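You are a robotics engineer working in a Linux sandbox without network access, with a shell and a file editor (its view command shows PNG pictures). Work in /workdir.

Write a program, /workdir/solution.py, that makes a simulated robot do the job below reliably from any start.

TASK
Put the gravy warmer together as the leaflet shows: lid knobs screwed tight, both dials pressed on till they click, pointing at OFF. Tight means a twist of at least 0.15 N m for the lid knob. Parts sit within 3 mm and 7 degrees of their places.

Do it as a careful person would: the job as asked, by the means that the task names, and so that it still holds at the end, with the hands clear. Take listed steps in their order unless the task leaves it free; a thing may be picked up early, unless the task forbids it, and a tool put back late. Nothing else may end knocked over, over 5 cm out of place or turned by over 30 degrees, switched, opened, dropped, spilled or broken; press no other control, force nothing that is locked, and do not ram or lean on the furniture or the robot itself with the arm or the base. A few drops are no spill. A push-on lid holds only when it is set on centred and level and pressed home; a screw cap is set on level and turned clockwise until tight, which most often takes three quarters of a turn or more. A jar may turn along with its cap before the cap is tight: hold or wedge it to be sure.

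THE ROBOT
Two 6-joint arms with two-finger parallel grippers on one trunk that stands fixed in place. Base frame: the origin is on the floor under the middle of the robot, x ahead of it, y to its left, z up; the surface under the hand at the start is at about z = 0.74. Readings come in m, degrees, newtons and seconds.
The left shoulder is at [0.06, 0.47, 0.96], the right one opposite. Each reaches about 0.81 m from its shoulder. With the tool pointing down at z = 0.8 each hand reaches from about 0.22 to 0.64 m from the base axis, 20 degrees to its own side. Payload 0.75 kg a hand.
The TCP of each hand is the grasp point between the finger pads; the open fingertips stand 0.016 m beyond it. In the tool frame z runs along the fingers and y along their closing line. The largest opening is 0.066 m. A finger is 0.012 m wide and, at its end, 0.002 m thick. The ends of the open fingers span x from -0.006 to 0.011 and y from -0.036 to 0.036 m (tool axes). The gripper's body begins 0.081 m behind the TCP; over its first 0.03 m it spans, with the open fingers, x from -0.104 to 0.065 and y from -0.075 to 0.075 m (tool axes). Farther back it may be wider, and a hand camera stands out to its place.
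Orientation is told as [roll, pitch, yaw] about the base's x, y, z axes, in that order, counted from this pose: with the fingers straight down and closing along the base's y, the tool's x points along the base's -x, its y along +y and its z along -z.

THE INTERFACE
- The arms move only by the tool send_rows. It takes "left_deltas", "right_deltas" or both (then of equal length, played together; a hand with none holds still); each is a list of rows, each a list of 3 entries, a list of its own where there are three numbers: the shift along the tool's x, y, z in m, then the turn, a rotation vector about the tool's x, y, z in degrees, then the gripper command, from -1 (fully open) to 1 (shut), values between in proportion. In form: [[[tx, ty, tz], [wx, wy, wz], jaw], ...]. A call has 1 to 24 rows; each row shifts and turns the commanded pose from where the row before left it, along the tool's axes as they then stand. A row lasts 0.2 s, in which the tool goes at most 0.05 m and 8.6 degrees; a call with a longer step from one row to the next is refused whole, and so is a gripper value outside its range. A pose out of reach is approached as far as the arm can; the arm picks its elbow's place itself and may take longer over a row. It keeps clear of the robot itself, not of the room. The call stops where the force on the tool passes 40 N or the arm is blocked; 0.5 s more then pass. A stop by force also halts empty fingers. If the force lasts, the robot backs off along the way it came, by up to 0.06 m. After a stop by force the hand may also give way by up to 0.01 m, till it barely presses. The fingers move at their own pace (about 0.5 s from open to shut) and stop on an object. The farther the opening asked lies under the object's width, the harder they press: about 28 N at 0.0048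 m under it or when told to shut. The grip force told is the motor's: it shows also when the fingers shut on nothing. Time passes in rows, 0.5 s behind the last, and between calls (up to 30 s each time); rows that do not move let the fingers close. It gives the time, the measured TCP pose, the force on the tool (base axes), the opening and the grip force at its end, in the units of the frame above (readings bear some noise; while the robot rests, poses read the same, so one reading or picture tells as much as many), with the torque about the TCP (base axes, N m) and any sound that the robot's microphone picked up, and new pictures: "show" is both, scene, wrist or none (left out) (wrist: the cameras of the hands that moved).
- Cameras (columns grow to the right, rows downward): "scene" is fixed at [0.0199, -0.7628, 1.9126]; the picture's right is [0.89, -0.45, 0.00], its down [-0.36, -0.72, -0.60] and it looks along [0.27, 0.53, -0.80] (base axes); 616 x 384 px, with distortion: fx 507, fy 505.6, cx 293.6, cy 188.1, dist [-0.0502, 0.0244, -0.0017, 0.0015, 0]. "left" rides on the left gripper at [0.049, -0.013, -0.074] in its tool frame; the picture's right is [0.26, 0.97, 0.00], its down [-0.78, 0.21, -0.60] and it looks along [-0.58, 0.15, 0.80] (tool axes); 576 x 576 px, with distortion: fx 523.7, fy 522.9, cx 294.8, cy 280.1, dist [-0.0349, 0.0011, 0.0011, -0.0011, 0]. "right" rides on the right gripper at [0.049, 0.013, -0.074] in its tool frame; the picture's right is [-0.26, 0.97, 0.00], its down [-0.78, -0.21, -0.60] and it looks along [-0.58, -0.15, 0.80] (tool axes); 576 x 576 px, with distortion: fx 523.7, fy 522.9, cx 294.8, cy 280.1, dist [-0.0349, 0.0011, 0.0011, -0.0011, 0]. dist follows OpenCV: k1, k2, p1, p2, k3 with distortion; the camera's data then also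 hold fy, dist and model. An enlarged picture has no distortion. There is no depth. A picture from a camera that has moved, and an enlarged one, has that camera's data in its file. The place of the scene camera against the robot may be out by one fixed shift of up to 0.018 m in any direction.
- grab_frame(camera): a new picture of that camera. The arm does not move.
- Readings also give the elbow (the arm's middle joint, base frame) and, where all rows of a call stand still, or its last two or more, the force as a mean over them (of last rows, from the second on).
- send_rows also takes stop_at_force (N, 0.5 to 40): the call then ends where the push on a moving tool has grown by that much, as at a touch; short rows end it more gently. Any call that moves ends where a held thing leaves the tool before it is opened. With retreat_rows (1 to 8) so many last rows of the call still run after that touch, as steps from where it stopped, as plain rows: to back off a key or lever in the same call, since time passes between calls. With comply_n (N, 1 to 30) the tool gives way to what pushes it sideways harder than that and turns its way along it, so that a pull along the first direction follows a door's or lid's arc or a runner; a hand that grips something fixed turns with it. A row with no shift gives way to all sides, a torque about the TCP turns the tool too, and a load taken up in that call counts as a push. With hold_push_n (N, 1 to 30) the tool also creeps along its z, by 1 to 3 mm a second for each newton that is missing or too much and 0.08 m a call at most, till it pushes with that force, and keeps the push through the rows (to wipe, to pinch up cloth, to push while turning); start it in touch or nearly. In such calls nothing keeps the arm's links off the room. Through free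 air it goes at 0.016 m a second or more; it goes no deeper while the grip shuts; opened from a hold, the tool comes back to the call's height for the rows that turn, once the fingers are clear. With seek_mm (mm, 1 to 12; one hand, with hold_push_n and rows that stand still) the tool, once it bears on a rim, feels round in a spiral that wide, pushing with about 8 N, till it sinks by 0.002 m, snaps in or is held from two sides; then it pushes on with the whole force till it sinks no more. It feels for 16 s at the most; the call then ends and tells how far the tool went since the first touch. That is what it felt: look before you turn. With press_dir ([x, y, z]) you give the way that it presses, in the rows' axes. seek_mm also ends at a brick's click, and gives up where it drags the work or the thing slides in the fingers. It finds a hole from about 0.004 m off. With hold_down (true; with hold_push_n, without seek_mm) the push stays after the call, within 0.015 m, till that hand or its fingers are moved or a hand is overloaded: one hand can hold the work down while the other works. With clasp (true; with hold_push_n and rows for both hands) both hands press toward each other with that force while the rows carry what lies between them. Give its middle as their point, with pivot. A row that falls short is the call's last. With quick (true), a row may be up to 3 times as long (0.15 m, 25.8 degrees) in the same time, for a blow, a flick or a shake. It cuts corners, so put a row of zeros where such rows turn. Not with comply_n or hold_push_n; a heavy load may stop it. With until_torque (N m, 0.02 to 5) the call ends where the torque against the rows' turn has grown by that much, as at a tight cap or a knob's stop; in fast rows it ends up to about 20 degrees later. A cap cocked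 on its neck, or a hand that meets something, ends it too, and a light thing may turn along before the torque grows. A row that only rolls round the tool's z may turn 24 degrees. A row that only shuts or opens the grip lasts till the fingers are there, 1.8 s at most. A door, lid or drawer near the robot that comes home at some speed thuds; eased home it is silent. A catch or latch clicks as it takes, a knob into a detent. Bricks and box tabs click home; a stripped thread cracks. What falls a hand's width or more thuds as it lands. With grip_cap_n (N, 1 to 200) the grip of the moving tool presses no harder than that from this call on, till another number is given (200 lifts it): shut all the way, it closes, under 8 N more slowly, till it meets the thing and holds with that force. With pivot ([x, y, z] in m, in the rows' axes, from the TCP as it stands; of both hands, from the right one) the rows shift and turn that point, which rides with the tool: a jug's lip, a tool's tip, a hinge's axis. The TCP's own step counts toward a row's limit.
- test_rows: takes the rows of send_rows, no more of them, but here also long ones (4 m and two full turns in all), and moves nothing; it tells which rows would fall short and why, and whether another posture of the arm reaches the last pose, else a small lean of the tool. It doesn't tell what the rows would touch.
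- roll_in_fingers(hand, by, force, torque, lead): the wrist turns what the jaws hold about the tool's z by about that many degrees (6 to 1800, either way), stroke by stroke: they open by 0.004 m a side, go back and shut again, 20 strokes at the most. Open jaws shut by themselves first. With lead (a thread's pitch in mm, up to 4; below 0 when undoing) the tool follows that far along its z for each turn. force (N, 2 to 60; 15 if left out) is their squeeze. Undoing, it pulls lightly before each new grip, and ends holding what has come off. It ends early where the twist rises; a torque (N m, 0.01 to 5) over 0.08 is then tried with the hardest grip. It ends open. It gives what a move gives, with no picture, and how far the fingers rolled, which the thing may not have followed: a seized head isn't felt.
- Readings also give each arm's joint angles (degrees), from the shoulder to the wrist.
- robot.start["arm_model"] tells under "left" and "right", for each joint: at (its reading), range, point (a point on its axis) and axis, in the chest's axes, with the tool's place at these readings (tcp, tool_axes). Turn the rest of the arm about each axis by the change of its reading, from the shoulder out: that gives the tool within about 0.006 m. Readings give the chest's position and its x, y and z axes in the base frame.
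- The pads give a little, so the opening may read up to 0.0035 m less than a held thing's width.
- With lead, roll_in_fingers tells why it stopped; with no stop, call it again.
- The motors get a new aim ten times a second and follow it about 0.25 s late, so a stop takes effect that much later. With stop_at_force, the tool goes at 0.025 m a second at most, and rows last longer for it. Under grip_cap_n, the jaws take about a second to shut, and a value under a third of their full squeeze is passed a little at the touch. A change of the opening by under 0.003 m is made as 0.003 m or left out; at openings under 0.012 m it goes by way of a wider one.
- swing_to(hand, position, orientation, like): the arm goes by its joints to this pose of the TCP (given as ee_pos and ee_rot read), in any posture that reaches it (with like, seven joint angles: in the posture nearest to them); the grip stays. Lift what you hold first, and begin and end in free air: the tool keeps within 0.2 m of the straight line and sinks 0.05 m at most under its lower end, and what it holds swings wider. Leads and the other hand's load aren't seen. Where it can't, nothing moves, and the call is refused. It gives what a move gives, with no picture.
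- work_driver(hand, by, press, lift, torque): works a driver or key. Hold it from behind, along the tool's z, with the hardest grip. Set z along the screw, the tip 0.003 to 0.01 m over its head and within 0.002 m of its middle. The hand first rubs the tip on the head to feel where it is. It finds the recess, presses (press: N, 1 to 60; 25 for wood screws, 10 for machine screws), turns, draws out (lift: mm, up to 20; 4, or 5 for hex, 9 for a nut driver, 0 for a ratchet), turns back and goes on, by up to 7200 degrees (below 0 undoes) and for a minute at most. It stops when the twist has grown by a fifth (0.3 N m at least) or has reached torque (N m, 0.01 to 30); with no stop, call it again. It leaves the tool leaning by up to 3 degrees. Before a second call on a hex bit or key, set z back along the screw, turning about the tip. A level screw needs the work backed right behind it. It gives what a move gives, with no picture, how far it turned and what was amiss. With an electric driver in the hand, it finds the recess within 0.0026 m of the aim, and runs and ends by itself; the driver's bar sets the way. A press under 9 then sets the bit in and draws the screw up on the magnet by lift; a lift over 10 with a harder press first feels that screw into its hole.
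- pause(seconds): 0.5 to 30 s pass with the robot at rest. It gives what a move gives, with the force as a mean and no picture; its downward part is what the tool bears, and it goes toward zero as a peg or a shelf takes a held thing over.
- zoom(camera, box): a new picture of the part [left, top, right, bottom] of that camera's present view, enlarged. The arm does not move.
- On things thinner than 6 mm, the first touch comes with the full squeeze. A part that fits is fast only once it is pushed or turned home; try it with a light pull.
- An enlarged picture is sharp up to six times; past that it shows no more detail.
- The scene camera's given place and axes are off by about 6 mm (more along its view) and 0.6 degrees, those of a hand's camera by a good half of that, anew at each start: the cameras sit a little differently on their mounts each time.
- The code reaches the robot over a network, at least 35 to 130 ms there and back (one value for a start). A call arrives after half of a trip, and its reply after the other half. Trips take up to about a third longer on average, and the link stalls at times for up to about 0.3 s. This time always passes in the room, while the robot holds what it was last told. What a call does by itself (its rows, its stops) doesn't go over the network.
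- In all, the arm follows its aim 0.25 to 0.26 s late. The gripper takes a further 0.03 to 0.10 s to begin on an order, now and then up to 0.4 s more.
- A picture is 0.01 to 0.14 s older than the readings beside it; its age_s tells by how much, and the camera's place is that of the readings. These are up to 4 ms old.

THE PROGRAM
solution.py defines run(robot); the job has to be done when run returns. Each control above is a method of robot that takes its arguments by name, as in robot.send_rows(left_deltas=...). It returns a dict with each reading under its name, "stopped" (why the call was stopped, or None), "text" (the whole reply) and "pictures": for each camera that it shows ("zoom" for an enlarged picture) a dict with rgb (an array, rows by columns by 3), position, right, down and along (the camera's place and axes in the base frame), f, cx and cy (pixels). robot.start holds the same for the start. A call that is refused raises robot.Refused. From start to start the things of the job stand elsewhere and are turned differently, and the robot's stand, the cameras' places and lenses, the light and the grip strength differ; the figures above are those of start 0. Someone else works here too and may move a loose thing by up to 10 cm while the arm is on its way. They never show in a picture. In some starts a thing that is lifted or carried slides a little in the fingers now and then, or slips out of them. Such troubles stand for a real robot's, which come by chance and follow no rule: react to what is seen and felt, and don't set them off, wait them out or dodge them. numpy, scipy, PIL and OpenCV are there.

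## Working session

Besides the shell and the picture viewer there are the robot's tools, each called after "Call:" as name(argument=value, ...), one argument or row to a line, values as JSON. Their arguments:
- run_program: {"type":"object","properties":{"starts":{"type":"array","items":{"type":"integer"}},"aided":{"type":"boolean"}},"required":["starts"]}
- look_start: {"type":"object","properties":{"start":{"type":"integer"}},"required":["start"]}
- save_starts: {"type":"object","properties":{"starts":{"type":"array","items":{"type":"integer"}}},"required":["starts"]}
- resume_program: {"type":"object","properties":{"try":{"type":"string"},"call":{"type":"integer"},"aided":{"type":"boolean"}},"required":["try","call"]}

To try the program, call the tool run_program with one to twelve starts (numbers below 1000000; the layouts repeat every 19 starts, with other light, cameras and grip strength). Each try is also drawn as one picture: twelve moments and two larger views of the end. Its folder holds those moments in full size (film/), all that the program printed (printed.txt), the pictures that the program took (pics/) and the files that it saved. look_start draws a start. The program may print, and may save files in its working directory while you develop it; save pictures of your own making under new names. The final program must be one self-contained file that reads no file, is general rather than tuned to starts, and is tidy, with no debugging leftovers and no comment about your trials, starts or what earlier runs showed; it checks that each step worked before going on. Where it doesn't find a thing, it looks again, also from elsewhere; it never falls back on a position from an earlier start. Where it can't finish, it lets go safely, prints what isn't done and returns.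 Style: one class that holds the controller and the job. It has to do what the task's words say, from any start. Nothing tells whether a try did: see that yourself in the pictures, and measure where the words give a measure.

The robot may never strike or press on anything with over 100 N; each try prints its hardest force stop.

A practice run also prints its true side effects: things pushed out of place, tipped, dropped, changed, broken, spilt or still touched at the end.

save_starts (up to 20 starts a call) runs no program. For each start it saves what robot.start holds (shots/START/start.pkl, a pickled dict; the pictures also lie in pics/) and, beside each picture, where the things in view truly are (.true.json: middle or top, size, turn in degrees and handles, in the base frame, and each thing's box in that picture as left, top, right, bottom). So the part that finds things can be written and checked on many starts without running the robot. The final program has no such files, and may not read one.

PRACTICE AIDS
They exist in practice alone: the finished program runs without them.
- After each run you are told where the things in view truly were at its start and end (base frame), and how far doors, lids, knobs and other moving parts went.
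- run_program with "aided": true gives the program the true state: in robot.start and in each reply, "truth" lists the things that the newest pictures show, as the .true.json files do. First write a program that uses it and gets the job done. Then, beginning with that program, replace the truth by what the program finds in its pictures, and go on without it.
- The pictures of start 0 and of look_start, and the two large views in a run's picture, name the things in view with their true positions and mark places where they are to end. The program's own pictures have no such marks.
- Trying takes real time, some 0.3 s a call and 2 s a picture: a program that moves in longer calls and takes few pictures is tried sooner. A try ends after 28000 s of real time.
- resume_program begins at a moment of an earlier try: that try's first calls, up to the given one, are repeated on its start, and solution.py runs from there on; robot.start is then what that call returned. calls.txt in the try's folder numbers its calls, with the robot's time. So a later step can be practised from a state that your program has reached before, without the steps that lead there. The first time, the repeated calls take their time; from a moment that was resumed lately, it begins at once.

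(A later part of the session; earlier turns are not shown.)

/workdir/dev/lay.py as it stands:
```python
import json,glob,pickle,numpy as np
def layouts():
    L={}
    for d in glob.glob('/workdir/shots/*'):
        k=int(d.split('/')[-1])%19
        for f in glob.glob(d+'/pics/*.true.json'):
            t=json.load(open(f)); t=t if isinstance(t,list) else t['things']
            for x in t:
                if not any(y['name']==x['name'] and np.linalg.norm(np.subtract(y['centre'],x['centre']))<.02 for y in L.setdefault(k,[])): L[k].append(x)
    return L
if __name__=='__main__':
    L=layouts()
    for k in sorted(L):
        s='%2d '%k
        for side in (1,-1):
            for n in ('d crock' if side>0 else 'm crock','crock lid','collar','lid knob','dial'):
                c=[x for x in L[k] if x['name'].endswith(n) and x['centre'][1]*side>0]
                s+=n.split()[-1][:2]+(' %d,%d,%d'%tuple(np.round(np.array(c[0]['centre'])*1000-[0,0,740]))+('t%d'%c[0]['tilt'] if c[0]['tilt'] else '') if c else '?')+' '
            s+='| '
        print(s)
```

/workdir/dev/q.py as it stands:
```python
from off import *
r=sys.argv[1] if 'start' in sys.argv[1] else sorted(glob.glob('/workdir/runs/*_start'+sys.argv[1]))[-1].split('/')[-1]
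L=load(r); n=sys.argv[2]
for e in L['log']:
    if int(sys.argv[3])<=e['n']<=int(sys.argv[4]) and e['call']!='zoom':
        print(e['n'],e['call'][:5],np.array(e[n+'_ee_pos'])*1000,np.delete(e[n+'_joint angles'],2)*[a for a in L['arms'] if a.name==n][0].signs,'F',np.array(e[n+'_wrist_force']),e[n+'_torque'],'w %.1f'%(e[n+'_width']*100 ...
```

View /workdir/v/a.png

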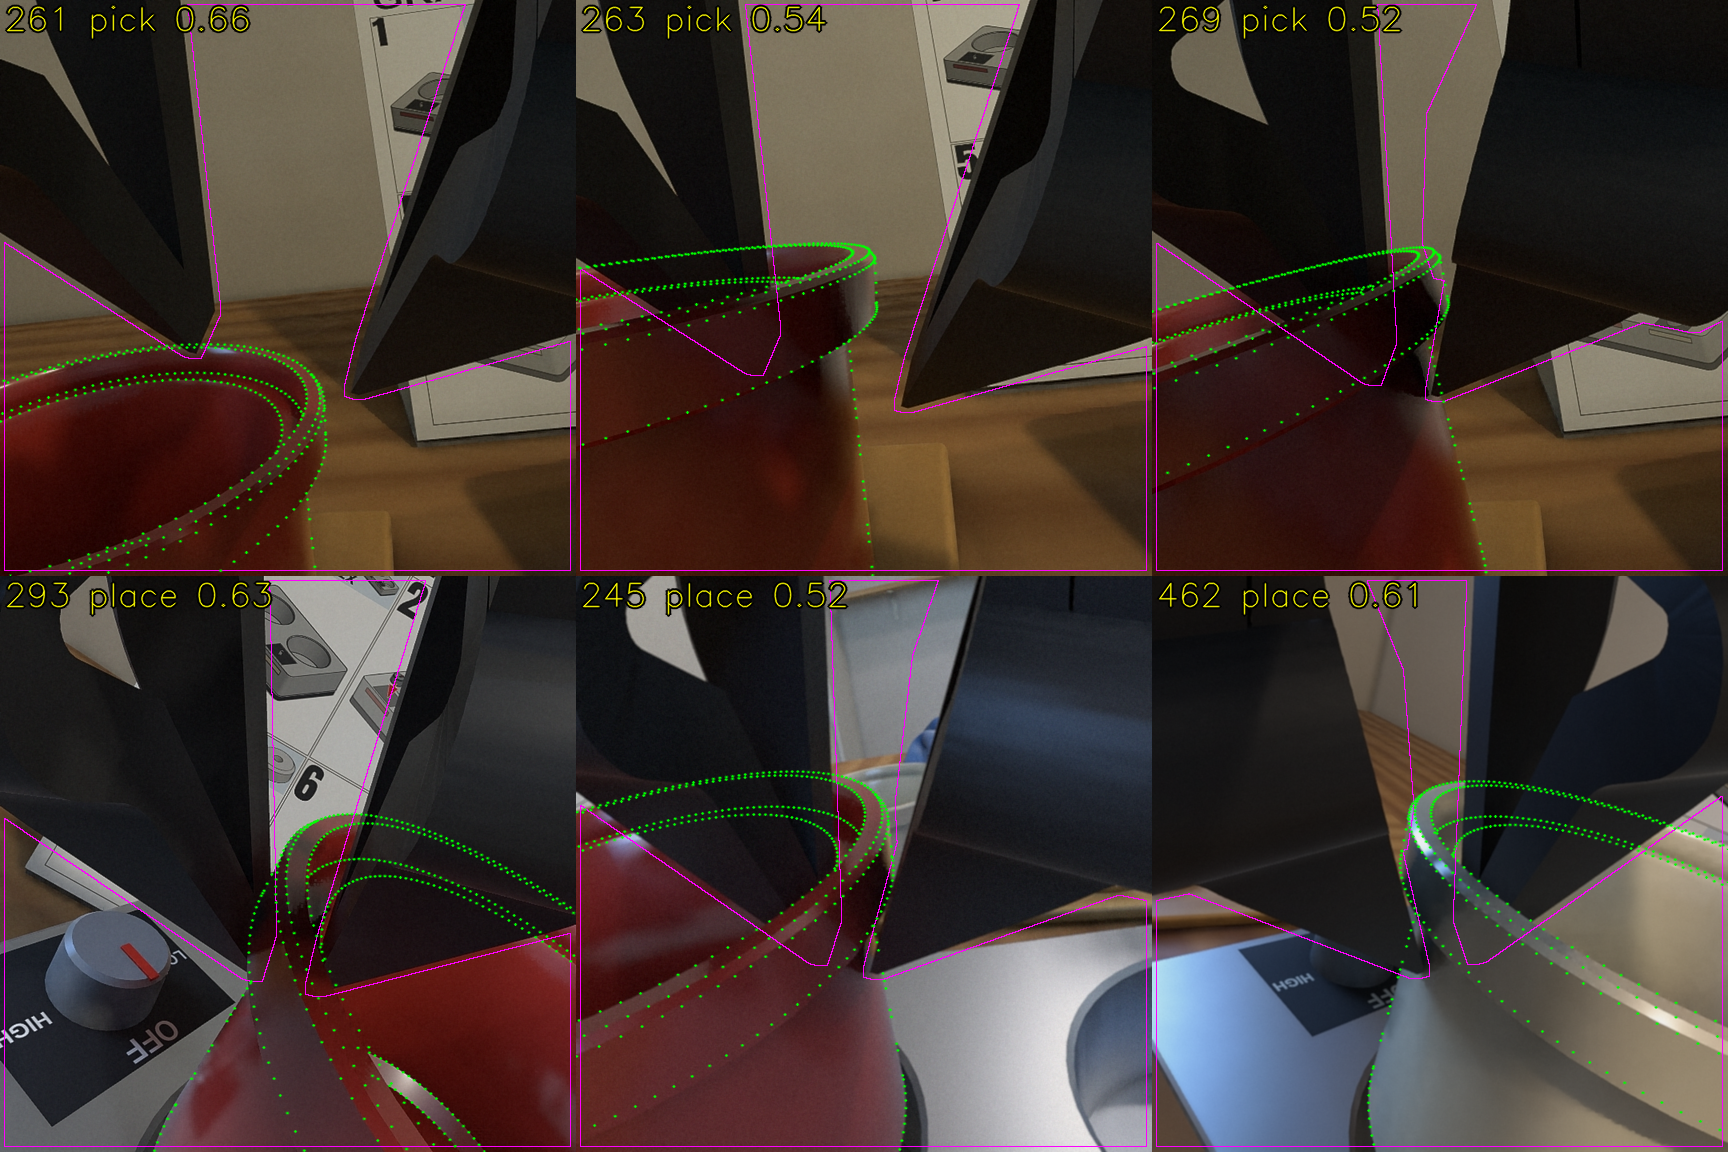

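```bash
cd /workdir/dev && grep -h -E "route crock" ../runs/020_start121/log.txt | head -4;  grep -h -E "route crock" ../runs/020_start130/log.txt | head -4; ./lg 121 226 290 140; python3 q.py 121 left 276 290 | cut -c1-130; cat dry.sh dry.py
```

```text
228 route crock 0 cost 0.5 left lean 10 direct 1.3s
228 route crock 1 cost 10.1 right lean 30 ('via', array([398.8, 144.4, 775.2]), 0) 4.9s
228  route crock 1 cost 10.1 right lean 30 ('via', array([398.8, 144.4, 775.2]), 0) 4.8s
269  route crock 1 cost 2.4 left lean 25 direct 0.9s
259 route crock 0 cost 0.8 left lean 20 direct 0.6s
259 route crock 1 cost 9.9 right lean 25 ('via', array([459.2,  78.4, 775.2]), 0) 2.3s
259  route crock 1 cost 9.9 right lean 25 ('via', array([459.2,  78.4, 775.2]), 0) 3.2s
296  route crock 1 cost 3.6 left lean 25 direct 1.0s
227   learn True 0.98/122 [0.3 0.2 0. 0.]
228   m dial 0.89/179  d [0.4 -0.7 -1.1] tilt 0.2 w [75. -70.8 0.5] off 3.5 True T [-1.8 4.8 -0.5] 0 -17.0
228 > search crockNone t=325
228 > search crockNone t=325
228 > search crockNone t=325
228 > search crockNone t=325
228 route crock 0 cost 0.5 left lean 10 direct 1.3s
228 route crock 1 cost 10.1 right lean 30 ('via', array([398.8, 144.4, 775.2]), 0) 4.9s
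228 > search crock1 t=325
228 > install crock1 t=325
228  route crock 1 cost 10.1 right lean 30 ('via', array([398.8, 144.4, 775.2]), 0) 4.8s
228  > inspect right t=325
231   learn True 0.90/246 [-0.2 0.5 -0. -0.3]
231  > examine right crock1 t=343
233   m crock 0.52/408  d [0.4 -3.3 2.2] tilt 10.1 [610.7 -208.1 749.1] T [2.6 6.3 -0.6] 10 170.0
233  > pick right crock1 t=347
238   m crock 0.55/240  d [0.4 -3.1 -0.4] tilt 9.9 [611.3 -211.3 748.7] T [2.2 9.4 -0.2] 10 170.0
240   m crock 0.46/271  d [0.3 -0.4 -0.2] tilt 9.7 [611.8 -211.8 748.5] T [1.8 9.8 0.1] 10 170.0
240   settle 0 [0.3 0.1 -0.1] [0.3 0.1 -0.1]
242   closed 9.6
244   m crock 0.46/178  d [-1.4 -2. -1.5] tilt 10.0 [610.4 -216.2 767.2] T [2.5 9.8 -0.6] 10 172.0
244  > put_down right t=361
244   > place right t=361
250    m crock 0.40/181  d [1.3 0.2 -1.2] tilt 0.9 w [-72.8 23.3 32.9] T [-6.6 3.5 0.9] 1 -158.0
251    glide [0.1 -0.2 -0.5] F [13. 21. -4.] e53
252    base [0. -0. 0.] 1.00/33
253    glide [0.6 -0.7 -1.7] F [2. 2. 1.] e54
254    m crock 0.41/181  d [-1.3 -0.6 1.] tilt 0.4 w [-75.2 21.2 9.] T [-5.1 3.2 -0.2] 0 -159.0
259    settle 5 [-0.6 -1.6 0.5] [0.5 -0.4 -0.7]
260    glide [1.3 -1.5 -3.4] F [-1. -2. 3.] e55
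261    glide [0.1 -1.6 -3.5] F [-3. -7. 4.] e58
262    m crock 0.41/164  d [-0.6 0.2 0.6] tilt 0.7 w [-74.5 21.7 -50.2] T [-3.5 4.2 -0.9] 0 -160.0
265   glide [-0.8 0.7 1.2] F [10. 16. -3.] e64
267  > examine right crock1 t=396
269   m crock 0.63/372  d [4.2 -4.9 -5.9] tilt 0.2 w [-75.8 23.4 -50.9] T [-4. 1.2 -1.3] 0 -165.0
269  route crock 1 cost 2.4 left lean 25 direct 0.9s
269  > inspect left t=399
272   learn True 0.94/188 [-0.4 -0.4 0. 0.3]
272  > examine left crock1 t=409
274   m crock 0.72/416  d [0.2 -2. -1.] tilt 0.1 w [-75.3 21.5 -51.9] T [-3.5 3.9 -0.3] 0 -165.0
274  > pick left crock1 t=412
279   m crock 0.62/229  d [0.2 -0. -0.] tilt 0.1 w [-75.1 21.4 -51.9] T [-3.8 3.9 -0.3] 0 -165.0
281   m crock 0.61/268  d [-0. 0.5 0.4] tilt 0.1 w [-75.2 21.9 -51.5] T [-3.8 3.5 -0.7] 0 -165.0
!! Trying again: the left hand does not get to its place.
276 send_ [ 314.8  193.9 1000. ] [-48.    5.1  95.3   1.4  81.2  -4.3] F [ 0.6 -0.2 -1.5] [-0.05, -0.01, 0.0] w 30.0  
277 send_ [421.7 208.8 889.4] [-26.8  14.  111.  -33.2  39.8  33.2] F [ 1.6 -1.4  4.7] [0.12, 0.3, -0.21] w 30.0  
278 swing [421.9 209.5 888.8] [-26.8  14.  111.  -33.   39.8  33. ] F [-0.3 -0.2 -4. ] [-0.06, -0.24, 0.15] w 30.0  
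280 send_ [429.4 187.2 842.1] [-29.1  21.6 110.4 -39.6  32.   39. ] F [-8.8  7.   8.3] [0.16, 0.23, -0.12] w 29.8  
282 send_ [430.  187.  842.2] [-28.9  21.8 110.1 -40.   32.4  39.5] F [-1.7  0.7  6.2] [0.0, -0.42, 0.17] w 29.6  
283 send_ [429.9 187.1 842.2] [-28.9  21.8 110.1 -40.   32.4  39.6] F [-1.6 -1.1  6.2] [0.05, -0.37, 0.13] w 29.8  
284 send_ [429.2 187.9 842.4] [-28.6  21.9 110.  -40.6  33.2  40.1] F [-4.9  2.9  9.2] [0.1, -0.4, 0.07] w 29.6  
285 send_ [429.2 188.  842.2] [-28.6  22.  109.8 -40.3  33.5  39.9] F [-3.4  4.   9.8] [0.07, -0.03, -0.01] w 29.6  
286 send_ [429.2 187.9 842.1] [-28.8  22.  109.7 -39.2  33.5  39.1] F [-6.1  6.6 10.5] [0.11, -0.34, 0.2] w 29.6  
287 send_ [429.3 188.  842.2] [-28.6  22.  109.6 -39.6  33.7  39.4] F [-1.5  1.7  9.5] [0.01, -0.26, 0.08] w 29.6  
288 send_ [429.3 188.  842.2] [-28.6  22.  109.6 -39.5  33.7  39.2] F [-1.8  0.9 11.4] [0.06, -0.1, -0.03] w 29.6  
289 send_ [429.5 188.  842.2] [-28.5  22.2 109.4 -39.7  34.2  39.2] F [-6.3  2.7 12.6] [0.16, -0.42, 0.09] w 29.6  
290 send_ [429.5 188.1 842.2] [-28.6  22.2 109.2 -39.1  34.3  38.8] F [-4.4  4.6 15.3] [0.07, 0.06, -0.03] w 29.6  
#!/bin/bash
export OMP_NUM_THREADS=1 OPENBLAS_NUM_THREADS=1
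cd /workdir/dev; echo "$@" | tr ' ' '\n' | xargs -P2 -n1 timeout 500 python3 dry.py
from off import *
from lay import layouts
import io,contextlib
class Kin(Fake):
    class Refused(Exception): pass
    def __init__(s):
        super().__init__(0); s.t=0; s.twist=0; s.heard=None
    def bind(s,j):
        s.j=j; s.q={a.name:a.q.copy() for a in j.arms}; s.cmd={a.name:forward(a,a.q) for a in j.arms}; s.w={a.name:66. for a in j.arms}
    def reply(s):
        r=dict(stopped=None,text='',time=s.t,heard=s.heard); s.heard=None
        for a in s.j.arms:
            n=a.name; r[n+'_joint angles']=np.insert(s.q[n]*a.signs,2,0); r[n+'_ee_pos']=forward(a,s.q[n])[:3,3]/1000; r[n+'_width']=s.w[n]/1000
            r[n+'_wrist_force']=[0,0,0]; r[n+'_torque']=[0,0,s.twist]
        return r
    def swing_to(s,hand,position,orientation,like):
        T=shift(*np.array(position)*1000); T[:3,:3]=Rotation.from_euler('xyz',orientation,degrees=True).as_matrix(); s.cmd[hand]=T@FINGERS_DOWN; return s.reply()
    def send_rows(s,**k):
        j=s.j; a=[a for a in j.arms if a.name+'_deltas' in k][0]; n=a.name
        for t,w,jaw in k[n+'_deltas']:
            assert norm(t)<=.05 and norm(w)<=8.6,(t,w)
            s.cmd[n]=s.cmd[n]@twist(np.r_[w,np.array(t)*1000]); c=joints_for(a,s.cmd[n]); m,h=friction_band(s.q[n])
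            if a.load: m=m+KINDS[a.load.kind].weight*np.degrees(motion_per_joint(a,c,apply(s.cmd[n],FINGERTIPS))[5])/1000/JOINT_STIFFNESS
            if norm(forward(a,c)-s.cmd[n])>.5: j.say('OUT OF REACH',c)
            if not j.pushing: s.q[n]=np.clip(s.q[n],c-m-h,c-m+h)
            s.t+=.2
            T=forward(a,s.q[n]); pts=hand_points(s.w[n])
            near=[p for p in j.parts if p.pose is not None and lathe_gap(KINDS[p.kind].shape,apply(inverse(p.pose)@T,FINGERTIPS[None]-4*UP))[0]<8]
            s.w[n]=(1-jaw)*33 if jaw<.9 or not near else KINDS[near[-1].kind].width
            ps=[p for p in j.lying() if jaw<.5 or not any(p is x for x in near)]
            g=j.gaps(apply(T,pts),ps).min(1); names=['table','warmer','board','board','leaflet','clutter']+[p.kind for p in ps]
            key=('/'.join(j.stack[1:]),names[g.argmin()]); j.worst[key]=min(j.worst.get(key,99),g.min())
            if g.min()<0 and key[1] in('crock','lid','warmer','leaflet'): j.say('TOUCH',key,pts[j.gaps(apply(T,pts),ps).min(0).argmin()],T[:3,3],T[:3,2])
            if a.load and j.travelling:
                g=j.gaps(cage(KINDS[a.load.kind].shape,T@a.hold),ps).min(1); key=('carry '+a.load.kind,names[g.argmin()]); j.worst[key]=min(j.worst.get(key,99),g.min()-8)
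            if j.travelling:
                g=j.gaps(apply(T,pts),ps).min(1); key=('travel',names[g.argmin()]); j.worst[key]=min(j.worst.get(key,99),g.min()-8)
        s.t+=.6
        return s.reply()
class Dry(Dev):
    pushing=travelling=False
    def save(s): pass
    def survey(s):
        s.worst={}
        for a in s.arms: s.take_over(a)
        T=s.layout; W=[t for t in T if t['name']=='gravy warmer'][0]; s.state[24:]=W['centre'][0]*1000,W['centre'][1]*1000,DECK,W['yaw']
        box=lambda t,h: (shift(*np.array(t['centre'])*1000)@turn(z=t['yaw']+90),h)
        boxes=[box(t,BOARD_HALF) for t in T if t['name'].endswith('board')]
        lf=[t for t in T if t['name'].endswith('leaflet') and 'yaw' in t]
        lp=box(lf[0],0)[0] if lf else shift(765,0,0); lp[2,3]=748
        boxes.append((lp@shift(-LEAFLET_HALF[0])@turn(y=12)@shift(*LEAFLET_HALF*[1,0,1]),LEAFLET_HALF))
        corner=np.array([-200.,-840]); X,Y=np.meshgrid(np.arange(420)*4+corner[0],np.arange(420)*4+corner[1])
        nap=[t for t in T if t['name'].endswith('napkin')]; nx,ny=np.array(nap[0]['centre'][:2])*1000 if nap else (500,-620)
        s.table=Record(boxes=boxes,cell=4.,corner=corner,clutter=np.maximum(0,np.hypot(X-nx,Y-ny)-90),inland=np.maximum(0,X-min(b[0][0,3] for b in boxes[:2])+205))
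        for kind in KINDS:
            c=sorted([t for t in T if t['name'].endswith(kind)],key=lambda t:-t['centre'][1]); sh=KINDS[kind].shape
            if len(c)<2: c.append(dict(c[0],centre=[c[0]['centre'][0],-c[0]['centre'][1],.74+sh.height/2000])); s.say('invented',kind)
            for p,t in zip([p for p in s.parts if p.kind==kind],c):
                mid=np.array(t['centre'])*1000
                cands=[shift(*mid)@turn(z=az)@turn(y=t['tilt'])@shift(*-sh.middle) for az in range(0,360,15)]
                p.pose=max(cands,key=lambda P:s.gaps(cage(sh,P),[])[2:4].min()) if 0<t['tilt']<80 else cands[s.rng.integers(24)]
                p.pointer_seen=True
    def follow(s,arm,path,push=0.):
        s.pushing=bool(push)
        if push: s.robot.r.q[arm.name]=path[-1].copy()
        if push>18 and s.stack[-1]=='press_home': s.robot.r.heard='snap'
        super().follow(arm,path,push); s.pushing=False
    def travel(s,*a):
        s.travelling=True; super().travel(*a); s.travelling=False
    def orbit(s,part,stance,a,b,push=0.,drift=(0,0)):
        if push and s.stack[-1]=='wind':
            part.pose=shift(z=(b-a)/360*(part.pose[2,3]>DECK+48.5))@part.pose; s.robot.r.twist=.3*(part.pose[2,3]<=DECK+48.5)
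        r=super().orbit(part,stance,a,b,push); s.robot.r.twist=0; return r
    def look(s,arm,*a): return Record(arm=arm)
    def sight_warmer(s,*a,**k): return True
    def measure(s,arm,part,*a):
        if arm.load is part and part.kind=='crock' and s.on_warmer(part.pose) and part.pose[2,3]<780: pass
        if not arm.load and part.kind=='crock' and s.on_warmer(part.pose): part.pose[2,3]=770
        return True
    def base_offset(s,*a): return np.zeros(3)
if __name__=='__main__':
  L=layouts()
  for k in map(int,sys.argv[1:]):
    r=Kin(); j=Dry(r); r.bind(j); j.layout=L[k]; j.rng=np.random.default_rng(k)
    f=io.StringIO(); t=time.time()
    with contextlib.redirect_stdout(f):
        try: j.run()
        except Exception: print(traceback.format_exc(-1))
    open('/workdir/v/dry%d.txt'%k,'w').write(f.getvalue())
    print('== %d cpu %d sim %d calls %d'%(k,time.time()-t,r.t,j.robot.n),{k:round(float(v),1) for k,v in j.worst.items() if v<1.5})
    print('\n'.join(l for l in f.getvalue().split('\n') if l and not l[0].isdigit() and 'HEARD' not in l and 'Not done' not in l or 'OUT OF' in l or 'via' in l and l.split(' ')[1]=='' or 'invented' in l or 'stance' in l or '  route crock' in l)[:1800],flush=True)
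```

```bash
cd /workdir && grep -H -E "thud|left the tool|not where it was|not at the fingers|missed" runs/0*/log.txt runs/01[01]*/printed.txt 2>/dev/null | sed 's#runs/##; s#/log.txt##' | cut -c1-130 | awk -F: '{c[$1]++; if (c[$1]<=3) print}'
```

```text
016_start100:!! knob on the cream side: the seat of the knob is not where it was
016_start101:!! knob on the cream side: the fingers missed the knob
016_start101:!! knob on the cream side: the fingers missed the knob
016_start101:!! knob on the cream side: the fingers missed the knob
016_start104:!! knob on the red side: the fingers missed the knob
020_start117:   #1143 STOPPED stopped in row 8 (left hand): the held thing left the tool; the commanded pose is now the measured o
020_start117:!! Trying again: the left arm was stopped: stopped in row 8 (left hand): the held thing left the tool; the commanded 
011_start11/printed.txt:   #70 heard thud
011_start11/printed.txt:   #114 heard thud
```

```bash
cd /workdir && for s in 116 117 121 123 124 129 130 132; do awk '/> press_home/{printf "before %s ", last; p=1} /m dial/{for(i=1;i<=NF;i++) if($i=="off") last=$(i+1)} /> search|> install/{if(p){printf "after %s | ", last; p=0}} END{print ""}' runs/020_start$s/log.txt; done; grep -E "offsets|> centre|> screw" runs/020_start132/log.txt | uniq | tail -22 | tr '\n' ';'; echo; grep -c . runs/020_start132/log.txt; dev/lg 132 860 892 150 | grep -E " m |learn"
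```

```text
before -0.5 after -0.5 | before 1.0 after 0.8 | 
before -0.3 after -0.3 | before 0.0 after 0.3 | 
before -0.5 after -0.5 | before 1.5 after 3.5 | 
before 2.0 after 2.0 | before -0.7 after -0.7 | 
before -1.6 after -1.6 | before -1.3 after -1.3 | 
before 0.2 after 0.2 | before 1.5 after 1.8 | 
before 0.8 after -0.2 | before -2.4 after -2.7 | 
before 2.0 after 1.8 | before -0.6 after -0.6 | 
620  > screw_down knob0 t=943;620    offsets [1.7 0.2] [ 1.7 -2.3];721    offsets [ 0.5 -0.2] [-0.1  1.7];825    offsets [ 0.9 -2.2] [-0.2 -2.4];886   offsets [ 0.6 -1.1] [ 0.7 -0.1];929  > screw_down knob1 t=1442;929    offsets [-0.1 -1.1] [-0.7 -0. ];1071    offsets [ 0.  -0.7] [-3. -2.];1116   offsets [0.2 1.4] [-0.9  2.6];1116   > centre knob1 t=1779;1116    offsets [0.2 1.4] [-0.9  2.6];1147   offsets [0.3 1. ] [ 0.8 -0.1];
718
869    m knob 0.78/222  d [0. 0.2 0.2] tilt 0.2 w [-78. 20.3 48.7] T [-3.8 2. -0.7] 0 130.0
882    learn True 0.93/147 [0.2 -0.1 0. 0.1]
883    m crock 0.64/216  d [-0.3 1. -0.] tilt 0.1 w [-75.3 24.1 -51.6] T [-3.9 6.1 -0.4] 0 -12.0
884    m lid 0.81/208  d [0.8 2.3 0.1] tilt 0.1 w [-75.7 23.1 16.3] T [-2. 5.1 -1.] 0 9.0
885    m collar 0.75/114  d [0.8 2.6 -0.2] tilt 0.5 w [-76.2 23.1 38.] T [-2.6 6. 0.] 0 115.0
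886    m knob 0.76/206  d [-0.7 -3.9 -0.9] tilt 0.1 w [-76.7 24.1 47.8] T [-3.2 6. 0.2] 0 62.0
888   learn True 0.93/198 [-0.8 -0.9 -0. 0.]
889   m crock 0.74/243  d [0.5 -0.9 -0.1] tilt 0.1 w [74.8 24. -51.3] T [-4.2 4.4 -0.7] 0 -44.0
890   m lid 0.77/287  d [0.6 0.1 -0.2] tilt 0.0 w [75.3 23.7 16.2] T [-3.7 3.1 -0.9] 0 -3.0
891   m collar 0.81/209  d [0.6 -0.6 -0.2] tilt 0.1 w [74.9 24.9 38.1] T [-4.2 4.2 -0.1] 0 162.0
```

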